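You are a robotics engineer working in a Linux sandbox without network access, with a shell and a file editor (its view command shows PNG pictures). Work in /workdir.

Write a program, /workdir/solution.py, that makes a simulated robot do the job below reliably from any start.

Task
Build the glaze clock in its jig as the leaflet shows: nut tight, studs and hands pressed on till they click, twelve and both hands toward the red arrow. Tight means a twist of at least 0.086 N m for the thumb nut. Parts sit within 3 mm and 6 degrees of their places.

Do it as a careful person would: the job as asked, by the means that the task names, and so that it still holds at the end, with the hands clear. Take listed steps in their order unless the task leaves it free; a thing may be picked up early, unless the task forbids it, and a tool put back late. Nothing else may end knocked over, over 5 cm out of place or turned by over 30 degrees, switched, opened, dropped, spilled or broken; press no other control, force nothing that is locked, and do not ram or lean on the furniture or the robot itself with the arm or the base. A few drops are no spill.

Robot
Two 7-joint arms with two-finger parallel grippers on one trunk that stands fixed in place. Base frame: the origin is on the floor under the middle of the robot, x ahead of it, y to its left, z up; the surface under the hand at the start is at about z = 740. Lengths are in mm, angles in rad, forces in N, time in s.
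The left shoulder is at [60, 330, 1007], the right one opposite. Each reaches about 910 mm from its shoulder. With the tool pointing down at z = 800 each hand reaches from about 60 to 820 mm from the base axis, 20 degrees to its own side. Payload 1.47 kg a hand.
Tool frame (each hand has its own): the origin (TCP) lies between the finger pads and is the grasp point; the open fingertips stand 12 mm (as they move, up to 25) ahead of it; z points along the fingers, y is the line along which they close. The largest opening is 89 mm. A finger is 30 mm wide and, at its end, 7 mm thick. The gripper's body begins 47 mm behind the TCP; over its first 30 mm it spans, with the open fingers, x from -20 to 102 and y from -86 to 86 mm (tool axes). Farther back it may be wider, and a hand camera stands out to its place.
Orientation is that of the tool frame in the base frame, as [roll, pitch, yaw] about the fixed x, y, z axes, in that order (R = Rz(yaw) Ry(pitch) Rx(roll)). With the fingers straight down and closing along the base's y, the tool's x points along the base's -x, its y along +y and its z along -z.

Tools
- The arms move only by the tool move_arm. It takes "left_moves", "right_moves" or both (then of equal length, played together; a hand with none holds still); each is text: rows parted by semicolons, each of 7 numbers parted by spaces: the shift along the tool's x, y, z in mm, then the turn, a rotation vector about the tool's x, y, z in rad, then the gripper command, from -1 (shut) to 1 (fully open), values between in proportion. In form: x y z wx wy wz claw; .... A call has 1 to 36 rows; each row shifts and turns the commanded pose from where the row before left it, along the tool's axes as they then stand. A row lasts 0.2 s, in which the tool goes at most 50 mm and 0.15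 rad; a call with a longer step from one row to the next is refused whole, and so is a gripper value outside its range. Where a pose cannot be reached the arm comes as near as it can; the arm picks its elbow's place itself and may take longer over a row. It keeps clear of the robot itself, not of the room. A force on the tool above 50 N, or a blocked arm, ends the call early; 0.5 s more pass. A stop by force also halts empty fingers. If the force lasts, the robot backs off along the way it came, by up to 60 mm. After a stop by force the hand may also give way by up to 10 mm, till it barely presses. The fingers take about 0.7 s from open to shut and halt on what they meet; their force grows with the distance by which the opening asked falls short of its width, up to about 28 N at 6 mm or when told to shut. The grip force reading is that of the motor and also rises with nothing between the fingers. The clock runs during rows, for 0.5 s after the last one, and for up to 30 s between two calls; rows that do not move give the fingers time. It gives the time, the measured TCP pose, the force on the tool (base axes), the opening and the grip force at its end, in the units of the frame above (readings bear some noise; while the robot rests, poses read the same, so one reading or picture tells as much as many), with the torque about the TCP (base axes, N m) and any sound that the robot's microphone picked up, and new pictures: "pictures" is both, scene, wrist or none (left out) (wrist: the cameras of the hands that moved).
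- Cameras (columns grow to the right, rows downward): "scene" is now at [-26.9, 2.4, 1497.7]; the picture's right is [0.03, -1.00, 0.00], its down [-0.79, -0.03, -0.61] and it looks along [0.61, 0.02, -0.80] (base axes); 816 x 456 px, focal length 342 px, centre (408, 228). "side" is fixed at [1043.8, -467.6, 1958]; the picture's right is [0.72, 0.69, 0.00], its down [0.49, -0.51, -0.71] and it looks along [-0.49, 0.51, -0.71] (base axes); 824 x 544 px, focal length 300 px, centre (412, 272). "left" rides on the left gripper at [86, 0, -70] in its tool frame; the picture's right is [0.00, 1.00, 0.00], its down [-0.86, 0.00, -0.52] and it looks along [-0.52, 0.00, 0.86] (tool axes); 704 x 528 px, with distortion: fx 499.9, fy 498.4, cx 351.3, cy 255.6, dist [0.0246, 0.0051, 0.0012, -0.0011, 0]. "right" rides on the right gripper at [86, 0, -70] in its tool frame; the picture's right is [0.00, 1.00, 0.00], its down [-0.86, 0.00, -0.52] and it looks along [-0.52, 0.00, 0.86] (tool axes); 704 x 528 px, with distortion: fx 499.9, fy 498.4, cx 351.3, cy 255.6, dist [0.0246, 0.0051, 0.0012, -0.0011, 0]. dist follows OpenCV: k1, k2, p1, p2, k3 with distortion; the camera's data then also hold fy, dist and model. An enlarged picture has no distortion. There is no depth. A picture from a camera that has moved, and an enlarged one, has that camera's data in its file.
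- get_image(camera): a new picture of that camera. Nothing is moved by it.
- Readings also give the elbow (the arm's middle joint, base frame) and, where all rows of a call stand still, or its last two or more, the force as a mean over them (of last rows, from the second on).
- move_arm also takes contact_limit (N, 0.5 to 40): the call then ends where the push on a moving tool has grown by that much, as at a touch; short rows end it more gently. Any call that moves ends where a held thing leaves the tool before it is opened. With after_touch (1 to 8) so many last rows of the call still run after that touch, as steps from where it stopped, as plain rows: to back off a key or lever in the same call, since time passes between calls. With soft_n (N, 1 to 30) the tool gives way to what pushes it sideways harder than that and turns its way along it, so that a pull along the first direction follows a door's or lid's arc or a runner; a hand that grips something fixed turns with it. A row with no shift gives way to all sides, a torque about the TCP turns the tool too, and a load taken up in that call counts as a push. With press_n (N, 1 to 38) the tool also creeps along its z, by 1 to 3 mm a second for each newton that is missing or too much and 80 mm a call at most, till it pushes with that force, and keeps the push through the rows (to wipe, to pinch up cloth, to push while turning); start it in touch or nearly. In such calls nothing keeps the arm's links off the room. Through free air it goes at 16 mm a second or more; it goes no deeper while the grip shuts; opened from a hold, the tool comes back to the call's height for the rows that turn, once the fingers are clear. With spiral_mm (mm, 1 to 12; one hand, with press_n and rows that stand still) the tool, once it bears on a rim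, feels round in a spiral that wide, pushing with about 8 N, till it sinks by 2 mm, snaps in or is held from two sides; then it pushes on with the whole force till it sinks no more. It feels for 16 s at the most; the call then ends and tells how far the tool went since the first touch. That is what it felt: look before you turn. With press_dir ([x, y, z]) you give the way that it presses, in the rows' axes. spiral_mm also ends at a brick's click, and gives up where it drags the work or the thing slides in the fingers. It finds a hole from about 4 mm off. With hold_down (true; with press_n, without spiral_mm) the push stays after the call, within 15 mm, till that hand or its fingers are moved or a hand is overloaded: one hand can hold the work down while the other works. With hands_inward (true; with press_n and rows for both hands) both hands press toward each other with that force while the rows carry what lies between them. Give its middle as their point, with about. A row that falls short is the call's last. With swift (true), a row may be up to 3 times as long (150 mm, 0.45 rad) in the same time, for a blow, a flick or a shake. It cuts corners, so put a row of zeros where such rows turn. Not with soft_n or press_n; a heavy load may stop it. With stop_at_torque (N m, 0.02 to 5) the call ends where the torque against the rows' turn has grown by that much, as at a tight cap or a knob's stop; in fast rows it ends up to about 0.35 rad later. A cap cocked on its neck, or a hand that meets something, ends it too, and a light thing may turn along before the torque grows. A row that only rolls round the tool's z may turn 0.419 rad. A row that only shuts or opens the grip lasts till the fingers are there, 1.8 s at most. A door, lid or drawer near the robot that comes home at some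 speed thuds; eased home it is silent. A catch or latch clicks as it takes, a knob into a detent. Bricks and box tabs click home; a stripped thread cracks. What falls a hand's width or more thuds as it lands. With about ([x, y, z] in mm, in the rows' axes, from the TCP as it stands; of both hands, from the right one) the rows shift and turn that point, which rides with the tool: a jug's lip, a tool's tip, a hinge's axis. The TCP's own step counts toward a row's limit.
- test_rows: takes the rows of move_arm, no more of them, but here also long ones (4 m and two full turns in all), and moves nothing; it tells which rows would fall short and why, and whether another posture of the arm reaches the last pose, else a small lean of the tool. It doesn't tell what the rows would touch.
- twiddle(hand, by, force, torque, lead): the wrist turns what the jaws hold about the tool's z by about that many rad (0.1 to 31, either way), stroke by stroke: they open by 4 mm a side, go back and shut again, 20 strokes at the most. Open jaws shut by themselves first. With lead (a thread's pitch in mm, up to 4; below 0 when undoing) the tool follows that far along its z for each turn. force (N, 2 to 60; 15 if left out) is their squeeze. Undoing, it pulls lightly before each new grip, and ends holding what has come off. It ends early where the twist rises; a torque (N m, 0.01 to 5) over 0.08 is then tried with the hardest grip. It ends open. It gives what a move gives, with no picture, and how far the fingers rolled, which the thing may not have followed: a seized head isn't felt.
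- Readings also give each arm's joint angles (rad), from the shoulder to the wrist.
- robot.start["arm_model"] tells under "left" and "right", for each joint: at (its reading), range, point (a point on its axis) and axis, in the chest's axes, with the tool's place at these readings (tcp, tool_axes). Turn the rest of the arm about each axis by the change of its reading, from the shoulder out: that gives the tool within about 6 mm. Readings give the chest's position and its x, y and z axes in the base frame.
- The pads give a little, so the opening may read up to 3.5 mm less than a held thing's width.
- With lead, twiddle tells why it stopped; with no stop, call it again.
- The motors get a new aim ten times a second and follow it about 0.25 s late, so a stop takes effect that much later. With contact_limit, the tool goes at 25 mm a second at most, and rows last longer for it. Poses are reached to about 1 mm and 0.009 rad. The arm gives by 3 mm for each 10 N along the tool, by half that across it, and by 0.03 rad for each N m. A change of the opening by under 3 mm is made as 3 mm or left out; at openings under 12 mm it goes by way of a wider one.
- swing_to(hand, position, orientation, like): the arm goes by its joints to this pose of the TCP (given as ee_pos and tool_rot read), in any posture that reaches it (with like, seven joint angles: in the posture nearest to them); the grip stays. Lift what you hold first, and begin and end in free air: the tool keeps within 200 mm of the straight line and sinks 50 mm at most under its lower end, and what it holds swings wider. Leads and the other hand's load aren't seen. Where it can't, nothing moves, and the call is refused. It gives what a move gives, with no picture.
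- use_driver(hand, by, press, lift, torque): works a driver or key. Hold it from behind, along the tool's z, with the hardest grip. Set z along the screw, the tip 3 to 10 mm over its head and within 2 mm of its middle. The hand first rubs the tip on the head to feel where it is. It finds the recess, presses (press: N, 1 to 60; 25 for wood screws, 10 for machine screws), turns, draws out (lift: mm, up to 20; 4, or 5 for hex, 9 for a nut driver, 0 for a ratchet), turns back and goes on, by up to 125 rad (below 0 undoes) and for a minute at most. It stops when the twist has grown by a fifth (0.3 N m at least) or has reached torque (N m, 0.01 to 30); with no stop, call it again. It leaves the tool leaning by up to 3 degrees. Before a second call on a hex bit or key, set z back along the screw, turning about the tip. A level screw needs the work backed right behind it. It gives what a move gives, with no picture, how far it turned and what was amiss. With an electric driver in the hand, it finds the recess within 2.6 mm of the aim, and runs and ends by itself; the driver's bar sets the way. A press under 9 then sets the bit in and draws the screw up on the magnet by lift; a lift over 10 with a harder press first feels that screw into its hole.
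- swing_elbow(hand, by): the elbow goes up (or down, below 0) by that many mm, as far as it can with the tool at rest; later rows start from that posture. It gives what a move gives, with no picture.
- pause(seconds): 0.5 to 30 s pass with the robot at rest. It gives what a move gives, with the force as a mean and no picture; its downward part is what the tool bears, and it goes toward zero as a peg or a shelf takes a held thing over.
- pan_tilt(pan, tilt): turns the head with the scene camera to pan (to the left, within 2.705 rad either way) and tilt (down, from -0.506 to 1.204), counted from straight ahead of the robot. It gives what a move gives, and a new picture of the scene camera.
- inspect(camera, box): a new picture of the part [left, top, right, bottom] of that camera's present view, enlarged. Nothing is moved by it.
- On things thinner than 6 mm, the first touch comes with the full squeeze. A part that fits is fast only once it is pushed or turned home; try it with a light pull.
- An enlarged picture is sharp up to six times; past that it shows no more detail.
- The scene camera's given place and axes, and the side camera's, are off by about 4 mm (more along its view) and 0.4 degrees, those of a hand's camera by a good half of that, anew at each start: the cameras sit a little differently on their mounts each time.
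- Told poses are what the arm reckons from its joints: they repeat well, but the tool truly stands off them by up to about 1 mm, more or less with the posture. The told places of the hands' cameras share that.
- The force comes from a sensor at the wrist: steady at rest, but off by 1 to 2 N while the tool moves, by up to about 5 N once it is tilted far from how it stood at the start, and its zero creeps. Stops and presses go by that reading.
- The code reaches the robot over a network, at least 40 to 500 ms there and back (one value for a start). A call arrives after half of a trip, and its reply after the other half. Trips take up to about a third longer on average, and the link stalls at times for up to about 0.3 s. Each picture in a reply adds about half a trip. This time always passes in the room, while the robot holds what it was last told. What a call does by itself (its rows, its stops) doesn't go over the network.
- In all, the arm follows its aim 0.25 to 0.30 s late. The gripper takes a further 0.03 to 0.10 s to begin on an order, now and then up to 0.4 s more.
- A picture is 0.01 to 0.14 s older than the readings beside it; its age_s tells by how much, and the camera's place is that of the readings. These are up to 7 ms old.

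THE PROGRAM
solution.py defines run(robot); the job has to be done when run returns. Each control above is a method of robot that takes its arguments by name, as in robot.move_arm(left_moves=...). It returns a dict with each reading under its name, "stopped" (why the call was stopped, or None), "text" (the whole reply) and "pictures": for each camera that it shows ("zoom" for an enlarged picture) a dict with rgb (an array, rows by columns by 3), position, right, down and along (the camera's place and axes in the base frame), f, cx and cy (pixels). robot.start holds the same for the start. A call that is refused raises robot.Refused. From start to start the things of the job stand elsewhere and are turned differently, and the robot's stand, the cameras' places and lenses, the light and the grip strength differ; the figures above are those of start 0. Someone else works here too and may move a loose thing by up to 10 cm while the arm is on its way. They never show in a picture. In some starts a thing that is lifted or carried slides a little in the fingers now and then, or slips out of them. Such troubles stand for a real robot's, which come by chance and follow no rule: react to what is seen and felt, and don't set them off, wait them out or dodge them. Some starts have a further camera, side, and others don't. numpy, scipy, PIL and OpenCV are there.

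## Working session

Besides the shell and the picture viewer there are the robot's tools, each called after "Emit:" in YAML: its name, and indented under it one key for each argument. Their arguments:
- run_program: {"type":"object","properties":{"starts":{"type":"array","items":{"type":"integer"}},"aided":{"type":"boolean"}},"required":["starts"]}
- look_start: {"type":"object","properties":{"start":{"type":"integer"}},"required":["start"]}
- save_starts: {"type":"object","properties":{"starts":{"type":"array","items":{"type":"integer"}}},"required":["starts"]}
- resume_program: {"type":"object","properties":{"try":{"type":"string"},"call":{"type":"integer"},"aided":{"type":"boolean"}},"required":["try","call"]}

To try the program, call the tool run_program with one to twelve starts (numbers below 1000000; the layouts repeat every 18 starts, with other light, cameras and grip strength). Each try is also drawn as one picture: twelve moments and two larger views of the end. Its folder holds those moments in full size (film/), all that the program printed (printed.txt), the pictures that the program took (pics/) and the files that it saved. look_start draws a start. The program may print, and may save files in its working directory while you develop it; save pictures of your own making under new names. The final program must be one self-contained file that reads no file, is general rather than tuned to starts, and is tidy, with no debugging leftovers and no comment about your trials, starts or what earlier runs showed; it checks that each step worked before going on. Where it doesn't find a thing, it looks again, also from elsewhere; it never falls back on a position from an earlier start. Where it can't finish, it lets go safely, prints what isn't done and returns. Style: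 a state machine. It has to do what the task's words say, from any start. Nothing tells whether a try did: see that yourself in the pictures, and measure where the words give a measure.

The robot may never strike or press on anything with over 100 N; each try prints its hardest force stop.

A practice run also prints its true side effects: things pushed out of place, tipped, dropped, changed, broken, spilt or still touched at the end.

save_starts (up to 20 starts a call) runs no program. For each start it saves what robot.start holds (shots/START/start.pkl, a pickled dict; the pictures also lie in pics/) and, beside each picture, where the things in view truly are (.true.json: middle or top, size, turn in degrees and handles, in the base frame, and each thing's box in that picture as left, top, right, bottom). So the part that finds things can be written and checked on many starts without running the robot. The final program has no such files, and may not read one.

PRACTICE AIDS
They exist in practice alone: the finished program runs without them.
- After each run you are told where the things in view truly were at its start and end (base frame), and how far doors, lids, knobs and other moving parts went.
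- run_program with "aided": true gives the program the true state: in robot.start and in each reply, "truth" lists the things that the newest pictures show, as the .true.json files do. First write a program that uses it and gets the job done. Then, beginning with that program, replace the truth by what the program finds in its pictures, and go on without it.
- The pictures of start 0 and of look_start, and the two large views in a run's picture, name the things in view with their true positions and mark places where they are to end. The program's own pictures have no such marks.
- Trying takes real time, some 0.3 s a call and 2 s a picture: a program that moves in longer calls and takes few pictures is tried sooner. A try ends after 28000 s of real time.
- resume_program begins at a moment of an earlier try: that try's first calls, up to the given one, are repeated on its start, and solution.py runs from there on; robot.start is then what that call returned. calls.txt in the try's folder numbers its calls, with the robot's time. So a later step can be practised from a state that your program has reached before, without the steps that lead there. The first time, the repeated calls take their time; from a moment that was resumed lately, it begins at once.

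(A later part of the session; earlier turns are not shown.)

```bash
cd /workdir && cat src/50_bench.py src/60_arm.py
```

```text
# --------------------------------------------------------------------------
# What lies where on the bench
# --------------------------------------------------------------------------

WORK_LOW, WORK_HIGH = np.array([-228.0, -530.0]), np.array([230.0, 530.0])   # from the jig


class Leaflets:
    """The tall cards behind the work, by the ground that they cover or hide."""

    def __init__(self, plan, taken):
        free = cv2.morphologyEx(np.uint8((plan.layer("table") > 0.5) | taken), cv2.MORPH_OPEN,
                                np.ones((5, 5), np.uint8))
        _, labels, stats, _ = cv2.connectedComponentsWithStats(free)
        table = labels == 1 + stats[1:, cv2.CC_STAT_AREA].argmax()
        beyond = np.cumsum(table[::-1], axis=0)[::-1] == 0
        beyond[:len(beyond) // 2] = False
        beyond = cv2.morphologyEx(np.uint8(beyond), cv2.MORPH_OPEN, np.ones((1, 19), np.uint8))
        self.plan = plan
        self.depth = plan.cell * (cv2.distanceTransform(beyond, cv2.DIST_L2, 5)
                                  - cv2.distanceTransform(1 - beyond, cv2.DIST_L2, 5))

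    def distance(self, points):
        """They lean, so something high may come a little way over their feet."""
        lean = np.clip((points[..., 2] - TABLE_Z) / 2.3, 0, 30)
        outside = np.maximum(points[..., 0] - self.plan.points[-1, 0, 0], 0)
        return lean - self.depth[self.plan.index(points)] - outside


class Bench:
    """The last known frame of every thing that no hand holds, and the room that they leave."""

    def __init__(self):
        self.frames = {}
        self.fitted = []
        self.leaflets = None
        self.shaft = np.zeros(3)          # where it comes through the dial, in the face's frame

    def __getitem__(self, thing):
        return self.frames[thing]

    def __setitem__(self, thing, frame):
        self.frames[thing] = frame

    def solids_of(self, things):
        return [solid for thing in things for solid in thing.solids(self[thing])]

    def solids(self, without=()):
        return self.solids_of(thing for thing in self.frames if thing not in without)

    def loose_studs(self):
        return [stud for stud in STUDS if stud not in self.fitted]

    def area(self):
        return self[JIG][:2, 3] + WORK_LOW, self[JIG][:2, 3] + WORK_HIGH

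    def clearance(self, points, without=()):
        """The distance of each point from the nearest thing, the table itself aside."""
        room = np.full(points.shape[:-1], 60.0)
        flat = points.reshape(-1, 3)
        low, high = flat.min(0), flat.max(0)
        for solid in self.solids(without):
            outside = np.maximum(np.maximum(low - place(solid.frame), place(solid.frame) - high), 0)
            if np.linalg.norm(outside) < math.hypot(solid.half_x, solid.half_y) + 80:
                room = np.minimum(room, solid.distance(points))
        return room if self.leaflets is None else np.minimum(room, self.leaflets.distance(points))

    def cover(self, plan, without=(), above=TABLE_Z, margin=1.0):
        """The cells of a plan that things higher than that stand on or hide."""
        taken = np.zeros(plan.seen.shape, bool)
        for solid in self.solids(without):
            hull = solid.hull(margin)
            if hull[:, 2].max() > above + 1:
                taken |= plan.covered(hull)
        return taken

    def floors(self):
        """What a loose part may lie on: the table (None), a board or the dial."""
        return [None] + [thing for thing in (*BOARDS, FACE) if thing in self.frames]

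    def floor_height(self, floor):
        return TABLE_Z if floor is None else self[floor][2, 3]

    def floor_under(self, point):
        under = [floor for floor in self.floors()[1:] if self.floor_height(floor) < point[2] and
                 floor.solids(self[floor])[0].distance(at_height(point, self[floor][2, 3] - 3)) < 0]
        return max(under, key=self.floor_height, default=None)

    def on_floor(self, point):
        return at_height(point, self.floor_height(self.floor_under(point + Z)))

    def seat(self, part):
        """Where a part belongs."""
        if part is MOVEMENT:
            return place(self[JIG])
        if part is FACE:
            return place(self[MOVEMENT]) + (CASE_HEIGHT + DIAL_THICKNESS) * Z
        return apply(self[FACE], part.hole if part in STUDS else self.shaft + part.seat * Z)

    def first_touch(self, part):
        """How high over its seat a part may first meet something on its way down."""
        if part is MOVEMENT:
            return POCKET_DEPTH
        if part in STUDS:
            return PEG_LENGTH + 1
        return self[MOVEMENT][2, 3] + PIN_TOP - self.seat(part)[2] + DIAL_THICKNESS * (part is FACE)

    def yaw_error(self, part):
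        return wrap(yaw_of(self[part]) - yaw_of(self[JIG]))

    def within(self, plan, floor):
        """The cells of a plan that lie over that floor."""
        if floor is not None:
            level = at_height(plan.points, self.floor_height(floor) - 3)
            return floor.solids(self[floor])[0].distance(level) < 0
        low, high = self.area()
        return (np.all((plan.points[..., :2] > low) & (plan.points[..., :2] < high), -1)
                & (self.leaflets.distance(at_height(plan.points, TABLE_Z)) > -18))

    def ground(self, plan, floor, part):
        """The cells of a plan where that floor lies open to view, but for loose studs and a part."""
        hidden = self.cover(plan, (part, floor, *self.loose_studs()), self.floor_height(floor))
        return self.within(plan, floor) & ~hidden

    def spot_studs(self, views, low, high, floor):
        plan = Plan(views, low, high, self.floor_height(floor) + STUD_RADIUS, 1.5)
        possible = plan.disc_mean(plan.seen, 13) > 0.9
        if floor is None:
            possible &= plan.disc_mean(plan.layer("table"), 24) > 0.12
            possible &= self.leaflets.distance(plan.points) > -3
        return spot_studs(plan, self.loose_studs(), self.ground(plan, floor, None), possible)

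    def take_stock(self, views):
        """Notes roughly where the loose parts lie, from far pictures."""
        for fitting, y in zip(FITTINGS, POST_YS):
            self[fitting] = self[TRAY] @ pose((POST_X, y, POST_HEIGHT))
        self.map_leaflets(views)
        for part in (FACE, MOVEMENT):
            frame = part.spot(views, *self.area(), TABLE_Z,
                              lambda plan: self.ground(plan, None, part))
            if frame is not None:
                self[part] = frame
                self.map_leaflets(views)
        for stud, spot, merit in self.spot_studs(views, *self.area(), None):
            note(f"stud {stud.name} {np.round(spot)} {merit:.2f}")
            if merit > 0.5:
                self[stud] = pose(spot - STUD_MIDDLE)

    def map_leaflets(self, views):
        plan = Plan(views, *self.area(), TABLE_Z + 1, 2)
        self.leaflets = Leaflets(plan, self.cover(plan, STUDS))

    def see_studs(self, view, centre, half, floor=None, wanted=None):
        """Notes the loose studs that a near picture shows, but gives the sighting of a wanted one."""
        sighting = Sighting()
        for stud, spot, merit in self.spot_studs([view], centre[:2] - half, centre[:2] + half, floor):
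            known = stud in self.frames
            expected = known and flat_distance(spot, place(self[stud])) < 25
            if stud is not wanted and floor is not None:
                continue
            if merit > (0.35 if expected or stud is wanted else 0.85 if known else 0.7):
                frame, score = stud.fit(view, spot, self.floor_height(floor))
                note(f"      saw {stud.name} {np.round(place(frame), 1)} axis {np.round(frame[:3, 2], 2)} merit {merit:.2f} score {score:.2f}")
                if score > 0.9 and stud is wanted:
                    sighting = Sighting(frame, merit)
                elif score > 0.9:
                    self[stud] = frame
        return sighting

    def see_on(self, floor, view, part, centre, half):
        if part in STUDS:
            return self.see_studs(view, centre, half, floor, part)
        frame = part.spot([view], centre[:2] - half, centre[:2] + half, self.floor_height(floor),
                          lambda plan: self.ground(plan, floor, part))
        return Sighting() if frame is None else part.measure(view, frame)

    def see(self, view, part, centre, half):
        """The best sighting of a loose part in a near picture, on the table or else on a thing."""
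        if part in (MOVEMENT, FACE):
            frame = part.spot([view], centre[:2] - half, centre[:2] + half, TABLE_Z,
                              lambda plan: self.within(plan, None))
            return Sighting() if frame is None else part.measure(view, frame)
        best = self.see_on(None, view, part, centre, half)
        for floor in self.floors()[1:]:
            if best.merit < 0.5 and floor.solids(self[floor])[0].distance(centre) < half:
                best = max(best, self.see_on(floor, view, part, centre, half),
                           key=lambda sighting: sighting.merit)
        return best


# --------------------------------------------------------------------------
# One arm
# --------------------------------------------------------------------------

ROWS_IN_A_CALL = 36
FAST, CAREFUL, FEELING = 46.0, 20.0, 3.0          # mm in a row
SHUT = 0.0
WRIST_LENGTH = 200.0


class Setback(Exception):
    """A step did not work out; it may work when it is tried again."""


class OutOfReach(Setback):
    """No arm can take up a pose."""


@dataclass
class Load:
    """What a hand holds."""
    part: object
    held: np.ndarray      # its frame in the tool frame
    source: np.ndarray    # its frame where it was taken
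    width: float

    def points(self):
        points = [solid.hull()[::2] for solid in self.part.solids(self.held)]
        if self.part is FACE:
            points.append(apply(self.held, at_height(grid(56, 56, 8), -DIAL_THICKNESS)))
        return np.concatenate(points)

    def fit(self, view, tool):
        """Finds it in the fingers, where it may have slid down or swung about the pads."""
        def fit_from(slid, swung, play):
            pads = pose((tip_ahead(self.width) - 6) * Z)
            guess = tool @ pads @ pose(slid * Z, turn(swung * Y)) @ inverse(pads) @ self.held
            return fit_outline([view], guess, self.part.outline, play, [4, 2, 1, 0.5],
                               axes=tool[:3, :3])

        fits = [fit_from(slid, 0, self.part.play) for slid in (0, 4, 8)]
        best = fits[0] if fits[0].share > 0.7 else max(fits, key=lambda fit: fit.share)
        if best.share > 0.6:
            return best
        play = np.maximum(self.part.play, (3, 0, 3, 0, .08, 0))
        fits = [fit_from(slid, swung, play) for slid in range(-4, 29, 4)
                for swung in np.linspace(-0.6, 0.6, 11)]
        return max([best] + [fit for fit in fits if fit.share > 0.6 and fit.seen > 0.6 * best.seen],
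                   key=lambda fit: fit.share)


class Chain:
    """The arm's joints, to know what it reaches with its elbow up."""

    def __init__(self, start, side):
        model, chest = start["arm_model"][side], np.array(start["chest axes"]).T
        self.angles, self.limits = np.array(model["at"]), np.array(model["range"])
        self.points = np.array(model["point"]) @ chest.T + start["chest position"]
        self.axes = unit(np.array(model["axis"]) @ chest.T)
        self.tool = pose(chest @ model["tcp"] + start["chest position"],
                         Rotation.from_matrix(chest @ np.array(model["tool_axes"]).T).as_matrix())
        self.shoulder = self.points[0]

    def forward(self, angles):
        frame, points, axes = np.eye(4), [], []
        for point, axis, change in zip(self.points, self.axes, angles - self.angles):
            points.append(apply(frame, point))
            axes.append(frame[:3, :3] @ axis)
            rotation = turn(axis * change)
            frame = frame @ pose(point - rotation @ point, rotation)
        return frame @ self.tool, np.array(points), np.array(axes)

    def solve(self, target):
        """The joint angles for a pose of the tool, or None."""
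        wrist = apply(target, -WRIST_LENGTH * Z) - self.shoulder
        angles = np.array([np.sign(self.axes[0, 2]) * heading(wrist), 0.4, 0, 1.7, 0, 1.3, 0])
        tool, _, axes = self.forward(angles)
        left = tool[:3, :3].T @ target[:3, :3]
        angles[6] = (math.atan2(left[1, 0] - left[0, 1], left[0, 0] + left[1, 1])
                     * np.sign(axes[6] @ tool[:3, 2]))
        free = [0, 1, 3, 4, 5, 6]
        for _ in range(40):
            tool, points, axes = self.forward(angles)
            error = np.r_[(place(target) - place(tool)) / 300,
                          turn_vector(target[:3, :3] @ tool[:3, :3].T)]
            if np.abs(error).max() < 3e-4:
                angles[6] = wrap(angles[6])
                within = (angles > self.limits[:, 0] + 0.12) & (angles < self.limits[:, 1] - 0.12)
                return angles if within.all() else None
            rates = np.r_[np.cross(axes, place(tool) - points).T / 300, axes.T][:, free]
            step = rates.T @ np.linalg.solve(rates @ rates.T + 3e-4 * np.eye(6), error)
            angles[free] += step * min(1, 0.5 / np.abs(step).max())
        return None


class Arm:
    """Moves one hand, and keeps track of the pose and the opening last asked of it."""

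    def __init__(self, robot, readings, side):
        self.robot, self.readings, self.side = robot, readings, side
        self.sign = 1 if side == "left" else -1
        self.chain = Chain(robot.start, side)
        self.aim, self.opening = self.tool, self.width
        self.told_mount = inverse(self.tool) @ told_camera(robot.start["pictures"][side])
        self.mount, self.mount_share, self.gain = self.told_mount, 0.0, None
        self.load = None
        self.clicked = False          # whether a part has been heard to go home
        self.pops = []                # where the hand was when one was heard to come loose

    @property
    def tool(self):
        return pose(self.readings[self.side + "_ee_pos"],
                    Rotation.from_euler("xyz", self.readings[self.side + "_tool_rot"]).as_matrix())

    @property
    def width(self):
        return float(self.readings[self.side + "_width"])

    @property
    def empty(self):
        """Whether the fingers have shut on nothing."""
        return self.width < 1.5

    @property
    def twisted(self):
        """Whether the upper arm has wound far round itself."""
        return abs(self.readings[self.side + "_joint angles"][2]) > 0.6

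    @property
    def elbow_aside(self):
        """How far the elbow has wandered from straight over the line to the wrist."""
        wrist = apply(self.tool, -WRIST_LENGTH * Z)
        elbow = self.readings[self.side + "_elbow"] - self.chain.shoulder
        return abs(elbow @ toward(self.facing(wrist) + math.pi / 2))

    def call(self, control, **arguments):
        try:
            reply = getattr(self.robot, control)(**arguments)
        except self.robot.Refused as refusal:
            raise Setback(f"{control} was refused: {refusal}") from refusal
        heard = " ".join(line for line in reply["text"].splitlines() if line.startswith("heard"))
        self.clicked |= "snap" in heard or "click" in heard
        if "pop" in heard:
            self.pops.append(place(self.tool))
        self.readings.update(reply)
        if "leant on" in reply["text"]:
            reply["stopped"] = "stopped, as it leant on something"
        return reply

    def nears(self, target):
        """A quick first test of reach."""
        return np.linalg.norm(apply(target, -WRIST_LENGTH * Z) - self.chain.shoulder) < 800

    def reaches(self, target, spare=8.0):
        outward = toward(heading(place(target) - self.chain.shoulder))
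        return self.nears(target) and self.chain.solve(shifted(target, spare * outward)) is not None

    def facing(self, point):
        """The yaw of the tool there that leaves the wrist in the middle of its range."""
        return heading(point - self.chain.shoulder)

    def posture(self, frame):
        """A tool's lean from straight down, and its roll away from the middle of the range."""
        lean = turn_onto(-Z, frame[:3, 2])
        return turn_vector(lean), wrap(heading(lean.T @ frame[:3, 0]) - self.facing(place(frame)))

    def between(self, first, last, step):
        """Poses on the straight way from first to last, one a row; the wrist never winds over."""
        (lean, roll), (end_lean, end_roll) = self.posture(first), self.posture(last)
        near = np.linalg.norm(turn_vector(first[:3, :3].T @ last[:3, :3])) < 0.5
        if near:
            end_roll = roll + wrap(end_roll - roll)
        swing = wrap(self.facing(place(last)) - self.facing(place(first)))
        turning = np.linalg.norm(end_lean - lean) + abs(end_roll - roll + swing)
        count = math.ceil(max(np.linalg.norm(place(last) - place(first)) / step,
                              turning / (0.14 * min(1.0, step / CAREFUL)), 1e-3))
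        yaw = self.facing(place(first)) + roll
        return [pose(place(first) + part * (place(last) - place(first)),
                     turn(lean + part * (end_lean - lean))
                     @ pointing_down(yaw + part * (end_roll - roll + swing)))
                for part in np.arange(1, count + 1) / count]

    def play(self, poses, **options):
        """Runs one row for each pose; gives the reply."""
        for first in range(0, len(poses), ROWS_IN_A_CALL):
            rows = []
            for target in poses[first:first + ROWS_IN_A_CALL]:
                step, self.aim = inverse(self.aim) @ target, target
                numbers = (*place(step), *turn_vector(step[:3, :3]), self.opening / 44.5 - 1)
                rows.append(" ".join(f"{number:.5f}" for number in numbers))
            reply = self.call("move_arm", **{self.side + "_moves": "; ".join(rows)}, **options)
            if reply["stopped"] or "press_n" in options:
                self.aim = self.tool
                break
        return reply

    def move(self, *targets, step=FAST, opening=None):
        """Goes through free air by these poses."""
        if opening is not None:
            self.opening = opening
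        poses = [self.aim]
        for target in targets:
            poses += self.between(poses[-1], target, step)
        reply = self.play(poses[1:])
        for _ in range(3):
            if reply["stopped"]:
                raise Setback(f"the {self.side} arm was {reply['stopped']}")
            miss = inverse(self.aim) @ self.tool
            turned = turn_vector(miss[:3, :3])
            if np.linalg.norm(place(miss)) < 1.6 and np.linalg.norm(turned) < 0.015:
                self.aim = self.aim @ pose(0.4 * place(miss), turn(0.4 * turned))
                return
            reply = self.play([self.aim])
            self.aim = self.tool
            if not reply["stopped"]:
                reply = self.play(self.between(self.aim, targets[-1], CAREFUL))
        self.aim = self.tool
        raise Setback(f"the {self.side} arm fell short of its goal")

    def swing(self, target):
        """Goes by the joints, into the posture with the elbow up."""
        angles = self.chain.solve(target)
        orientation = Rotation.from_matrix(target[:3, :3]).as_euler("xyz")
        self.call("swing_to", hand=self.side, position=place(target).tolist(),
                  orientation=orientation.tolist(), like=angles.tolist())
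        self.aim = target

    def raise_elbow(self):
        self.call("swing_elbow", hand=self.side, by=400)

    def feel_to(self, target, force=5.0):
        """Goes slowly to a pose, or till it touches; tells how far from the pose it ended."""
        self.play(self.between(self.aim, target, FEELING), contact_limit=force)
        return float(np.linalg.norm(place(self.tool) - place(target)))

    def grip(self, opening):
        self.opening = opening
        self.play([self.aim])
        return self.width

    def holds(self, width):
        return not self.empty and width - 4.5 < self.width < width + 3

    def back_off(self, way):
        """Leaves the work in one quick row, and finds out where a press has left its aim."""
        self.play([shifted(self.aim, way)])
        if np.linalg.norm(place(self.aim) - place(self.tool)) > 1.2:
            self.aim = self.tool

    def press(self, force):
        """Pushes straight down; the aim leans inward, as the arm gives way outward."""
        way = unit(-Z - 0.2 * toward(self.facing(place(self.aim))))
        self.play([self.aim] * 3, press_n=force, press_dir=(self.aim[:3, :3].T @ way).tolist())

    def press_till_click(self, forces):
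        """Presses harder and harder till it clicks, and then eases off."""
        for force in forces:
            if not self.clicked:
                self.press(force)
        self.press(3)

    def rub(self, point):
        """Slides the tool over that point while it bears down lightly."""
        way = at_height(point - place(self.aim), 0)
        self.play([shifted(self.aim, part * way) for part in (1 / 3, 2 / 3, 1)], press_n=5,
                  press_dir=(self.aim[:3, :3].T @ -Z).tolist())

    def calibrate(self, picture):
        """Learns the camera's true place and its white balance, if the picture shows them."""
        mount, share = find_mount(picture)
        if share > max(self.mount_share, 0.4):
            self.mount, self.mount_share = mount, share
        gain = table_gain(picture)
        if gain is not None:
            self.gain = gain

    def view(self, calibrating=False):
        """A new picture of the hand's camera."""
        picture = self.call("get_image", camera=self.side)["pictures"][self.side]
        if calibrating:
            self.calibrate(picture)
        tool = told_camera(picture) @ inverse(self.told_mount)
        view = View(picture, tool @ self.mount, 1 / 255 if self.gain is None else self.gain)
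        for side in (-1, 1):
            view.hide(apply(tool, finger_corners(self.width, side)))
        return view
```

```bash
cd /workdir && cat src/70_crew.py src/75_handling.py
```

```text
# --------------------------------------------------------------------------
# Both arms at the bench: getting about, and looking
# --------------------------------------------------------------------------

TRAVEL_HEIGHT = TABLE_Z + 82


def scene_tiles(view, low, high, columns, rows):
    """Boxes of the scene picture that together show this part of the table."""
    boxes = []
    for x0, x1 in zip(*[np.linspace(low[0], high[0], rows + 1)[i:] for i in (0, 1)]):
        corners = view.project([(x, y, TABLE_Z + up) for x in (x0, x1) for y in (low[1], high[1])
                                for up in (0, 20)])
        (left, top), (right, bottom) = np.clip([corners.min(0), corners.max(0)], 0, view.size)
        edges = np.linspace(left, right, columns + 1)
        for first, last in zip(edges, edges[1:]):
            width = max(last - first + 6, (bottom - top + 4) * view.size[0] / view.size[1])
            half = np.minimum(width * view.size / view.size[0], view.size) / 2
            middle = np.clip([(first + last) / 2, (top + bottom) / 2], half, view.size - half)
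            boxes.append([int(value) for value in (*(middle - half), *(middle + half))])
    return boxes


class Crew:
    """The two arms and the head, with what they know of the bench."""

    def __init__(self, robot):
        readings = dict(robot.start)
        self.arms = [Arm(robot, readings, side) for side in ("left", "right")]
        self.bench = Bench()
        self.failed_grips = []

    def other(self, arm):
        return self.arms[1 - self.arms.index(arm)]

    def nearest_first(self, point):
        return sorted(self.arms, key=lambda arm: flat_distance(point, arm.chain.shoulder))

    @staticmethod
    def parking(arm, height=960.0):
        spot = np.array([300.0, arm.sign * 420.0, height])
        return pose(spot, pointing_down(arm.facing(spot)))

    def route(self, arm, target, opening):
        """A low way to a pose on which the hand and its load keep clear of things."""
        points = hand_points(max(arm.width, opening), fine=False)
        if arm.load:
            points = np.concatenate([points, arm.load.points()])
        best = None
        for back, height in product((0, 50, 110), TRAVEL_HEIGHT + np.arange(0, 100, 16)):
            ends = [pose((end[0, 3] - back, end[1, 3], max(end[2, 3], height)), end[:3, :3])
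                    for end in (arm.aim, target)]
            swept = np.array([apply(step, points)
                              for step in [ends[0]] + arm.between(*ends, CAREFUL)])
            room = min(self.bench.clearance(swept).min(), swept[..., 2].min() - TABLE_Z)
            if best is None or room > best[0] + 1:
                best = room, [shifted(ends[0], back * X), *ends, shifted(ends[1], back * X)]
            if room > 10:
                break
        stops = [arm.aim]
        for stop in best[1] + [target]:
            if not np.allclose(stop, stops[-1], atol=1e-3):
                stops.append(stop)
        return stops[1:] or [target]

    def go(self, arm, target, opening=None):
        """Near the leaflets the elbow is raised first, which keeps the wrist away from them."""
        opening = arm.opening if opening is None else opening
        stops, step = self.route(arm, target, opening), CAREFUL if arm.load else FAST
        leaflets = self.bench.leaflets
        if leaflets and leaflets.distance(at_height(place(target), TABLE_Z)) < 150:
            high = stops[:-1] if len(stops) > 1 and target[2, 3] < TRAVEL_HEIGHT else stops
            arm.move(*high, step=step, opening=opening)
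            stops = stops[len(high):]
            if arm.elbow_aside > 70:
                arm.raise_elbow()
        if stops:
            arm.move(*stops, step=step, opening=opening)

    def park(self, arm):
        if flat_distance(place(arm.aim), place(self.parking(arm))) > 20:
            self.go(arm, self.parking(arm))
        if arm.twisted and not arm.load:
            arm.swing(self.parking(arm))

    def travel(self, arm, target, opening=None):
        """Goes to a pose, once the other arm is out of the way."""
        self.park(self.other(arm))
        self.go(arm, target, opening)

    def lookouts(self, arm, point, distance, margin):
        """Tool poses from which the camera looks down on a point, the best first."""
        points = hand_points(FULL_OPENING, fine=False)
        ways = product((0.33, 0.15, 0.55, 0.0), (0, 0.6, -0.6, 1.3, -1.3, 2.4, -2.4))
        for pitch, roll in sorted(ways, key=lambda way: 3 * abs(way[0] - 0.33) + abs(way[1])):
            rotation = pointing_down(arm.facing(point) + roll, pitch)
            sight = rotation @ NOMINAL_MOUNT[:3, :3] @ unit([0, -0.1, 1])
            target = pose(point - distance * sight - rotation @ place(NOMINAL_MOUNT), rotation)
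            line_of_sight = point - np.arange(30.0, 70.0, 10.0)[:, None] * sight
            if (self.bench.clearance(apply(target, points)).min() > 10 and arm.reaches(target)
                    and self.bench.clearance(line_of_sight, (MOVEMENT,)).min() > margin):
                yield target

    def look(self, point, distance, arms=None, calibrating=False):
        """A picture of that point from the first of these hands that can take one."""
        for margin, further, arm in product((7, -99), (1.0, 1.4), arms or self.nearest_first(point)):
            for target in self.lookouts(arm, point, further * distance, margin):
                self.travel(arm, target, FULL_OPENING)
                return arm.view(calibrating)
        raise OutOfReach(f"no camera can be brought over {np.round(point)}")

    def scene_view(self, box=None):
        if box is None:
            picture = self.arms[0].call("get_image", camera="scene")["pictures"]["scene"]
        else:
            picture = self.arms[0].call("inspect", camera="scene", box=box)["pictures"]["zoom"]
        view = View(picture, gain=table_gain(picture))
        for arm in self.arms:
            view.hide(apply(arm.tool, hand_points(arm.width, fine=False)))
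        return view

    def scene_close_ups(self):
        """Finds the jig, and takes enlarged pictures of the table round it."""
        overview = self.scene_view()
        if overview.gain is None:
            raise Setback("the table is not in view")
        jig = JIG.find(Plan([overview], (200, -700), (1000, 700), TABLE_Z + 12, 5), all_yaws(15))
        if jig is None:
            raise Setback("the jig is not in view")
        self.bench[JIG] = jig
        views = [self.scene_view(box) for box in scene_tiles(overview, *self.bench.area(), 3, 2)]
        gain = np.median([view.gain for view in [overview, *views] if view.gain is not None], 0)
        for view in views:
            view.gain = gain
        return views

    def measure_board(self, board):
        known = self.bench[board]
        view = self.look(place(known), 130 + 1.4 * max(board.half_x, board.half_y), calibrating=True)
        frame, _ = Plan.around([view], place(known), 160, 2).match(board.template(),
                                                                   [yaw_of(known)], 3)
        fit = fit_outline([view], frame, board.outline, [6, 6, 0, 0, 0, .03], [6, 3, 1.5, 0.8], 0.5)
        note("board", view, fit, board.outline)
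        if fit.share < 0.4:
            raise Setback(f"the {board.name} could not be measured")
        self.bench[board] = fit.frame
        return view

    def correct(self, views, told_jig):
        """Moves the scene camera's pictures so that they agree with the measured boards."""
        def outline(eye):
            parts = []
            for board in BOARDS:
                frame = inverse(self.bench[JIG]) @ self.bench[board]
                points, directions = board.outline(apply(inverse(frame), eye))
                parts.append((apply(frame, points), directions @ frame[:3, :3].T))
            return joined(parts)

        fit = fit_outline(views, told_jig, outline, [6, 6, 6, .007, .007, .007], [6, 4, 2, 1], 0.6)
        for view in views:
            view.camera = self.bench[JIG] @ inverse(fit.frame) @ view.camera

    def measure_jig(self, view):
        fit = fit_outline([view], self.bench[JIG], JIG.outline, [2, 2, 0, 0, 0, 0], [4, 2, 1, 0.5], 0.5)
        note(f"      jig change {np.round(place(fit.frame) - place(self.bench[JIG]), 2)} share {fit.share:.2f}/{fit.seen}")
        if fit.share > 0.6:
            self.bench[JIG] = fit.frame

    def measure_face(self, view, mounted):
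        """Notes where the face with these parts on it and the shaft are, as this camera has them."""
        bench = self.bench
        on_shaft = [part for part in mounted if part in FITTINGS]
        view = view.less(bench.solids_of(part for part in mounted if part in STUDS))
        dial = view.less(bench.solids_of(on_shaft))
        for turned in (0, 0.08, -0.08, 0.16, -0.16, 0.24, -0.24):
            fit = fit_outline([dial], bench[FACE] @ flat_pose((0, 0, 0), turned), FACE.outline,
                              [2, 2, 1, 0, 0, .04], [4, 2, 1, 0.5])
            if fit.share > 0.45:
                break
        else:
            raise Setback("the face does not show where it should")
        note(f"      face shift {np.round(place(fit.frame) - place(bench[FACE]), 2)} share {fit.share:.2f}/{fit.seen} yaw {wrap(yaw_of(fit.frame) - yaw_of(bench[JIG])):.3f}")
        bench[FACE] = fit.frame
        lowest = max((part.seat + part.height for part in on_shaft), default=0)
        if HOUR_HAND not in mounted:
            shaft = fit_outline([view], fit.frame @ pose(bench.shaft),
                                lambda eye: shaft_outline(eye, lowest), [1, 1, 0, 0, 0, 0],
                                [2, 1, 0.5, 0.3])
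            note(f"      shaft {np.round(place(inverse(fit.frame) @ shaft.frame), 2)} share {shaft.share:.2f}/{shaft.seen}")
            if shaft.share > 0.7 and shaft.seen > 30:
                bench.shaft = place(inverse(fit.frame) @ shaft.frame)

# --------------------------------------------------------------------------
# Ways of taking a part
# --------------------------------------------------------------------------

@dataclass(eq=False)
class Grip:
    """A pose of the tool in which its fingers shut on a part."""
    cost: float
    arm: Arm
    tool: np.ndarray
    width: float
    gap: float = 10.0             # how much wider than the part the fingers come down
    slide: float = 0.0            # they come down that far along the tool's x, and slide back
    goal: np.ndarray = None       # the tool's pose with the part in its place
    up: tuple = (0, 0, 1)         # the side that they come from
    room: float = 0.0             # how clear of other things they stay

    @property
    def opening(self):
        return self.width + self.gap

    def landing(self, tool):
        return tool @ pose(self.slide * X)

    def over(self, tool, height):
        return shifted(tool, height * np.array(self.up))


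def fingers_at(point, yaw, width, pitch=0.0, along=0.0):
    """The tool whose fingertips reach down to a point's height, and lie over it that far along x."""
    rotation = pointing_down(yaw, pitch)
    rise = FINGER_HALF_WIDTH * abs(math.sin(pitch)) + along * math.sin(pitch)
    return pose(point + rise * Z - rotation @ (along, 0, tip_ahead(width)), rotation)


def strain(arm, tool):
    """A cost for rolling the wrist far from the middle of its range."""
    return 0.3 * arm.posture(tool)[1] ** 2


def movement_grips(arms, frame, seat):
    """By the bush."""
    for arm, yaw in product(arms, all_yaws(30)):
        grip = fingers_at((CASE_HEIGHT + 3) * Z, yaw, 2 * BUSH_RADIUS)
        yield Grip(strain(arm, frame @ grip) + strain(arm, seat @ grip) + 3 * arms.index(arm), arm,
                   frame @ grip, 2 * BUSH_RADIUS, 16, goal=seat @ grip, up=frame[:3, 2])


def face_grips(arms, frame, seat):
    """By the rim."""
    width = RIM_OUTSIDE - RIM_INSIDE
    for arm, at, side in product(arms, all_yaws(15), (1, -1)):
        grip = fingers_at((RIM_INSIDE + width / 2) * toward(at) + 1.5 * Z, at + side * math.pi / 2,
                          width)
        yield Grip(strain(arm, frame @ grip) + strain(arm, seat @ grip) + 3 * arms.index(arm), arm,
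                   frame @ grip, width, 16, goal=seat @ grip, up=frame[:3, 2])


def fitting_grips(arms, fitting, frame, seat, lowest):
    """By the hub, with a blade between the fingers; the fingertips stay above lowest."""
    width = 2 * fitting.radius
    tips = max(fitting.tips, lowest - frame[2, 3])
    for arm, pitch in product(arms, (0, 0.1, 0.2, 0.3)):
        if fitting.blade:
            yaws = [(yaw_of(frame) + flip, yaw_of(seat) + flip) for flip in (0, math.pi)]
        else:
            yaws = [(arm.facing(place(frame)) + roll, arm.facing(place(seat)))
                    for roll in all_yaws(20)]
        for pair in yaws:
            tool, goal = [fingers_at(place(end) + tips * Z, yaw, width, pitch, -9 * (pitch > 0))
                          for end, yaw in zip((frame, seat), pair)]
            yield Grip(strain(arm, tool) + strain(arm, goal) + 12 * pitch + 0.5 * arms.index(arm),
                       arm, tool, width, goal=goal)


def peg_grip(arm, frame, floor):
    """A lying stud by its peg, with the shoulder against the fingers' edges."""
    tool = fingers_at(at_height(place(frame), floor + 2.5), heading(-frame[:3, 2]), 2 * PEG_RADIUS,
                      along=0.8 - FINGER_HALF_WIDTH)
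    return Grip(-6, arm, tool, 2 * PEG_RADIUS, gap=5, slide=3.6)


def head_grips(arms, frame, floor):
    """A stud in any pose, only to lay it down elsewhere; best across its axis.

    One that stands on its dome is best held at the edge that the tool can be tipped over.
    """
    stances = [(0, along) for along in (0, 5, -5, 9, -9)] + [
        (side * pitch, -side * along) for side in (1, -1)
        for pitch, along in ((0.17, 4), (0.17, 9), (0.35, 11), (0.52, 12.5), (0.75, 14.5))]
    middle, axis = apply(frame, STUD_MIDDLE), frame[:3, 2]
    on_dome = axis[2] < -0.5
    for yaw in heading(axis) + all_yaws(15):
        across = toward(yaw + math.pi / 2)
        reach = (apply(frame, STUD_POINTS) - middle) @ across
        centre = middle + across * (reach.max() + reach.min()) / 2
        skew = math.asin(min(abs(across @ axis), 1))
        for arm, (pitch, along) in product(arms, stances):
            tool = fingers_at(at_height(centre, floor + 1.8), yaw, np.ptp(reach), pitch, along)
            cost = (1.5 * abs(math.sin(2 * skew)) + 0.6 * skew + 3 * abs(pitch)
                    + (abs(along + 9) / 4 - 3 * axis @ toward(yaw) if on_dome else abs(along) / 12)
                    + 0.5 * strain(arm, tool) + 0.7 * arms.index(arm))
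            for gap, tight in ((9, 0), (5, 1.5)):
                yield Grip(cost + tight, arm, tool, np.ptp(reach), gap)


# --------------------------------------------------------------------------
# Taking parts, and setting them down
# --------------------------------------------------------------------------

class Handlers(Crew):
    """The crew, handling parts."""

    def room(self, tool, opening, without=(), heights=(0, 6, 14, 30, 50), up=Z):
        """How clear of things a hand stays as it comes straight down to a pose."""
        points = apply(tool, hand_points(opening)) + np.array(heights)[:, None, None] * up
        return min(self.bench.clearance(points, without).min(),
                   points[..., 2].min() - TABLE_Z + 5)

    def best_grip(self, part, grips):
        """The best of these grips, if any: clear of things, in reach, and not one that has failed."""
        best, least = None, math.inf
        for grip in sorted(grips, key=lambda grip: grip.cost):
            if grip.cost >= least:
                break
            ends = [tool for tool in (grip.tool, grip.goal) if tool is not None]
            if not all(grip.arm.nears(tool) for tool in ends):
                continue
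            grip.room = min(self.room(tool, grip.opening, (part,), up=grip.up)
                            for tool in (grip.tool, grip.landing(grip.tool)))
            if part is FACE:
                grip.room = min(grip.room, self.room(grip.goal, grip.opening, (part,)))
            failures = sum(np.abs(tool - grip.tool)[:3].max(0) @ (1, 1, 1, 0.05) < 0.8
                           for tool in self.failed_grips)
            cost = grip.cost + 0.45 * max(5 - grip.room, 0) ** 2 + 4 * failures
            if grip.room > -5 and cost < least and all(grip.arm.reaches(lifted(tool, up))
                                                       for tool in ends for up in (0, 60)):
                best, least = grip, cost
        note(f"      grip for {part.name} " + (f"cost {best.cost:.1f} -> {least:.1f} room {best.room:.1f} {best.arm.side} slide {best.slide} width {best.width:.1f} gap {best.gap} lean {np.linalg.norm(best.arm.posture(best.tool)[0]):.2f} roll {best.arm.posture(best.tool)[1]:.2f}" if best else "none"))
        return best

    def shut_on(self, part, grip):
        """Shuts the fingers on a part, after a last look from just above it; gives the tool's pose."""
        if grip is None:
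            raise Setback(f"no hand can get at the {part.name}")
        arm, known = grip.arm, self.bench[part]
        wide = grip.opening + 28
        height = 30 if self.room(grip.tool, wide, (part,), (30, 45), grip.up) > 3 else 58
        self.travel(arm, grip.over(grip.tool, height), wide)
        view = arm.view()
        turning = 0 if part in (WASHER, NUT) else 0.06
        fit = fit_outline([view], known, part.outline, [2, 2, 0, 0, 0, turning], [3, 2, 1, 0.5],
                          axes=np.eye(3))
        note("take " + part.name, view, fit, part.outline)
        note(f"      moved by {np.round(place(fit.frame) - place(known), 2)}")
        if fit.share < 0.35:
            raise Setback(f"the {part.name} is no longer where it was")
        self.bench[part] = fit.frame
        self.failed_grips.append(grip.tool)
        tool = fit.frame @ inverse(known) @ grip.tool
        arm.grip(grip.opening)
        arm.move(grip.over(grip.landing(tool), 20), step=CAREFUL)
        if arm.feel_to(grip.landing(tool)) > 2.5:
            raise Setback(f"the fingers met something beside the {part.name}")
        if grip.slide:
            arm.feel_to(tool)
        arm.grip(SHUT)
        if not arm.holds(grip.width):
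            raise Setback(f"the fingers missed the {part.name}")
        return tool

    def take(self, part, grip):
        tool, frame = self.shut_on(part, grip), self.bench.frames.pop(part)
        grip.arm.load = Load(part, inverse(tool) @ frame, frame, grip.width)

    @staticmethod
    def check_load(arm):
        if arm.empty:
            raise Setback(f"the {arm.load.part.name} has left the fingers")

    def show_load(self, arm, seat, height):
        """Holds the load over its seat and measures how it lies in the fingers; gives the view."""
        load = arm.load
        self.travel(arm, lifted(seat, height) @ inverse(load.held))
        self.check_load(arm)
        view, tool = arm.view(), arm.tool
        fit = load.fit(view, tool)
        note("held " + load.part.name, view, fit, load.part.outline)
        note(f"      held change {np.round(place(inverse(tool) @ fit.frame) - place(load.held), 2)} {np.round(turn_vector((inverse(tool) @ fit.frame @ inverse(load.held))[:3, :3]), 3)}")
        if fit.share > 0.45:
            load.held = inverse(tool) @ fit.frame
        elif len(self.failed_grips) < 3:
            raise Setback(f"the {load.part.name} does not show as it was taken")
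        return view.less(load.part.solids(tool @ load.held))

    def lower(self, arm, seat, height):
        """Feels the load down onto its seat from that height; where it catches, it is eased about."""
        part, goal = arm.load.part, seat @ inverse(arm.load.held)
        if not arm.reaches(goal, 0) or angle_between(goal[:3, 2], -Z) > part.askew:
            raise Setback(f"the {part.name} has turned too far in the fingers")

        def left():
            self.check_load(arm)
            note(f"      seat miss {np.round(place(arm.tool) - place(goal), 2)}")
            return arm.tool[2, 3] - goal[2, 3]

        arm.move(lifted(goal, height), step=CAREFUL)
        arm.feel_to(lifted(goal, -1.5), 3)
        shifts = [np.zeros(3)] + ([] if part is FACE else [*ring(1.3, 5), *ring(2.4, 8)])
        while (before := left()) > part.caught:
            if not shifts:
                raise Setback(f"the {part.name} does not go into its place")
            arm.rub(place(goal) + shifts.pop(0))
            if part.caught < left() < before - 1.5:
                arm.feel_to(lifted(arm.aim, -1.5 - left()), 3)

    def let_go(self, arm, gap):
        """Opens the fingers, notes where the load is left, and rises clear of it."""
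        load = arm.load
        self.bench[load.part], arm.load = arm.tool @ load.held, None
        arm.grip(load.width + gap)
        arm.back_off(45 * Z)

    def lay_down(self, arm, tool, height, gap):
        """Sets the load down with the tool in that pose, feeling its way from that height."""
        self.travel(arm, lifted(tool, height))
        arm.feel_to(tool, 3)
        self.let_go(arm, gap)

    def free_spots(self, near, picker):
        """Open places on the table where the picker can take a stud, the best first."""
        jig = self.bench[JIG]
        spots = at_height(grid(150, 420, 14) + jig[:2, 3] - (15, 0), TABLE_Z + 5)
        room = np.minimum(self.bench.clearance(spots),
                          np.linalg.norm(spots[:, :2] - jig[:2, 3], axis=1) - RIM_OUTSIDE - 8)
        reach = np.linalg.norm((spots - picker.chain.shoulder)[:, :2], axis=1)
        cost = (np.linalg.norm(spots - near, axis=1) / 100 + np.maximum(56 - room, 0) / 4
                + np.maximum(np.abs(reach - 500) - 160, 0) / 5)
        return spots[np.argsort(cost)[:60]]

    def shift_stud(self, arm, picker):
        """Lays the held stud on its side in an open place, turned to suit the picker."""
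        load = arm.load
        stud = apply(load.held, STUD_POINTS)
        body = np.concatenate([stud, hand_points(load.width)])

        def awkwardness(pitch):
            up = pointing_down(0, pitch)[2]
            drop = (stud @ up).min() - (body @ up).min()
            return 4 * max(abs(up @ load.held[:3, 2]) - 0.2, 0) + drop / 5 + 0.7 * abs(pitch)

        pitch = min(np.arange(-0.52, 0.95, 0.13), key=awkwardness)
        lowest = ((body - place(load.held)) @ pointing_down(0, pitch)[2]).min()
        for spot in self.free_spots(place(load.source), picker):
            ways = []
            for yaw in wrap(all_yaws(20)):
                rotation = pointing_down(yaw_of(arm.aim) + yaw, pitch)
                tool = pose(at_height(spot, TABLE_Z + 0.6 - lowest) - rotation @ place(load.held),
                            rotation)
                again = peg_grip(picker, tool @ load.held, TABLE_Z)
                ways.append((0.3 * abs(yaw) + strain(arm, tool)
                             + 3 * max(abs(picker.posture(again.tool)[1]) - 1.9, 0), tool, again))
            for _, tool, again in sorted(ways, key=lambda way: way[0])[:8]:
                if (min(self.room(tool, load.width + 6), self.room(again.tool, 24)) > 5
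                        and arm.reaches(tool) and arm.reaches(lifted(tool, 60))):
                    return self.lay_down(arm, tool, 22, 6)
        raise Setback(f"there is no room to lay the {load.part.name} down")
```

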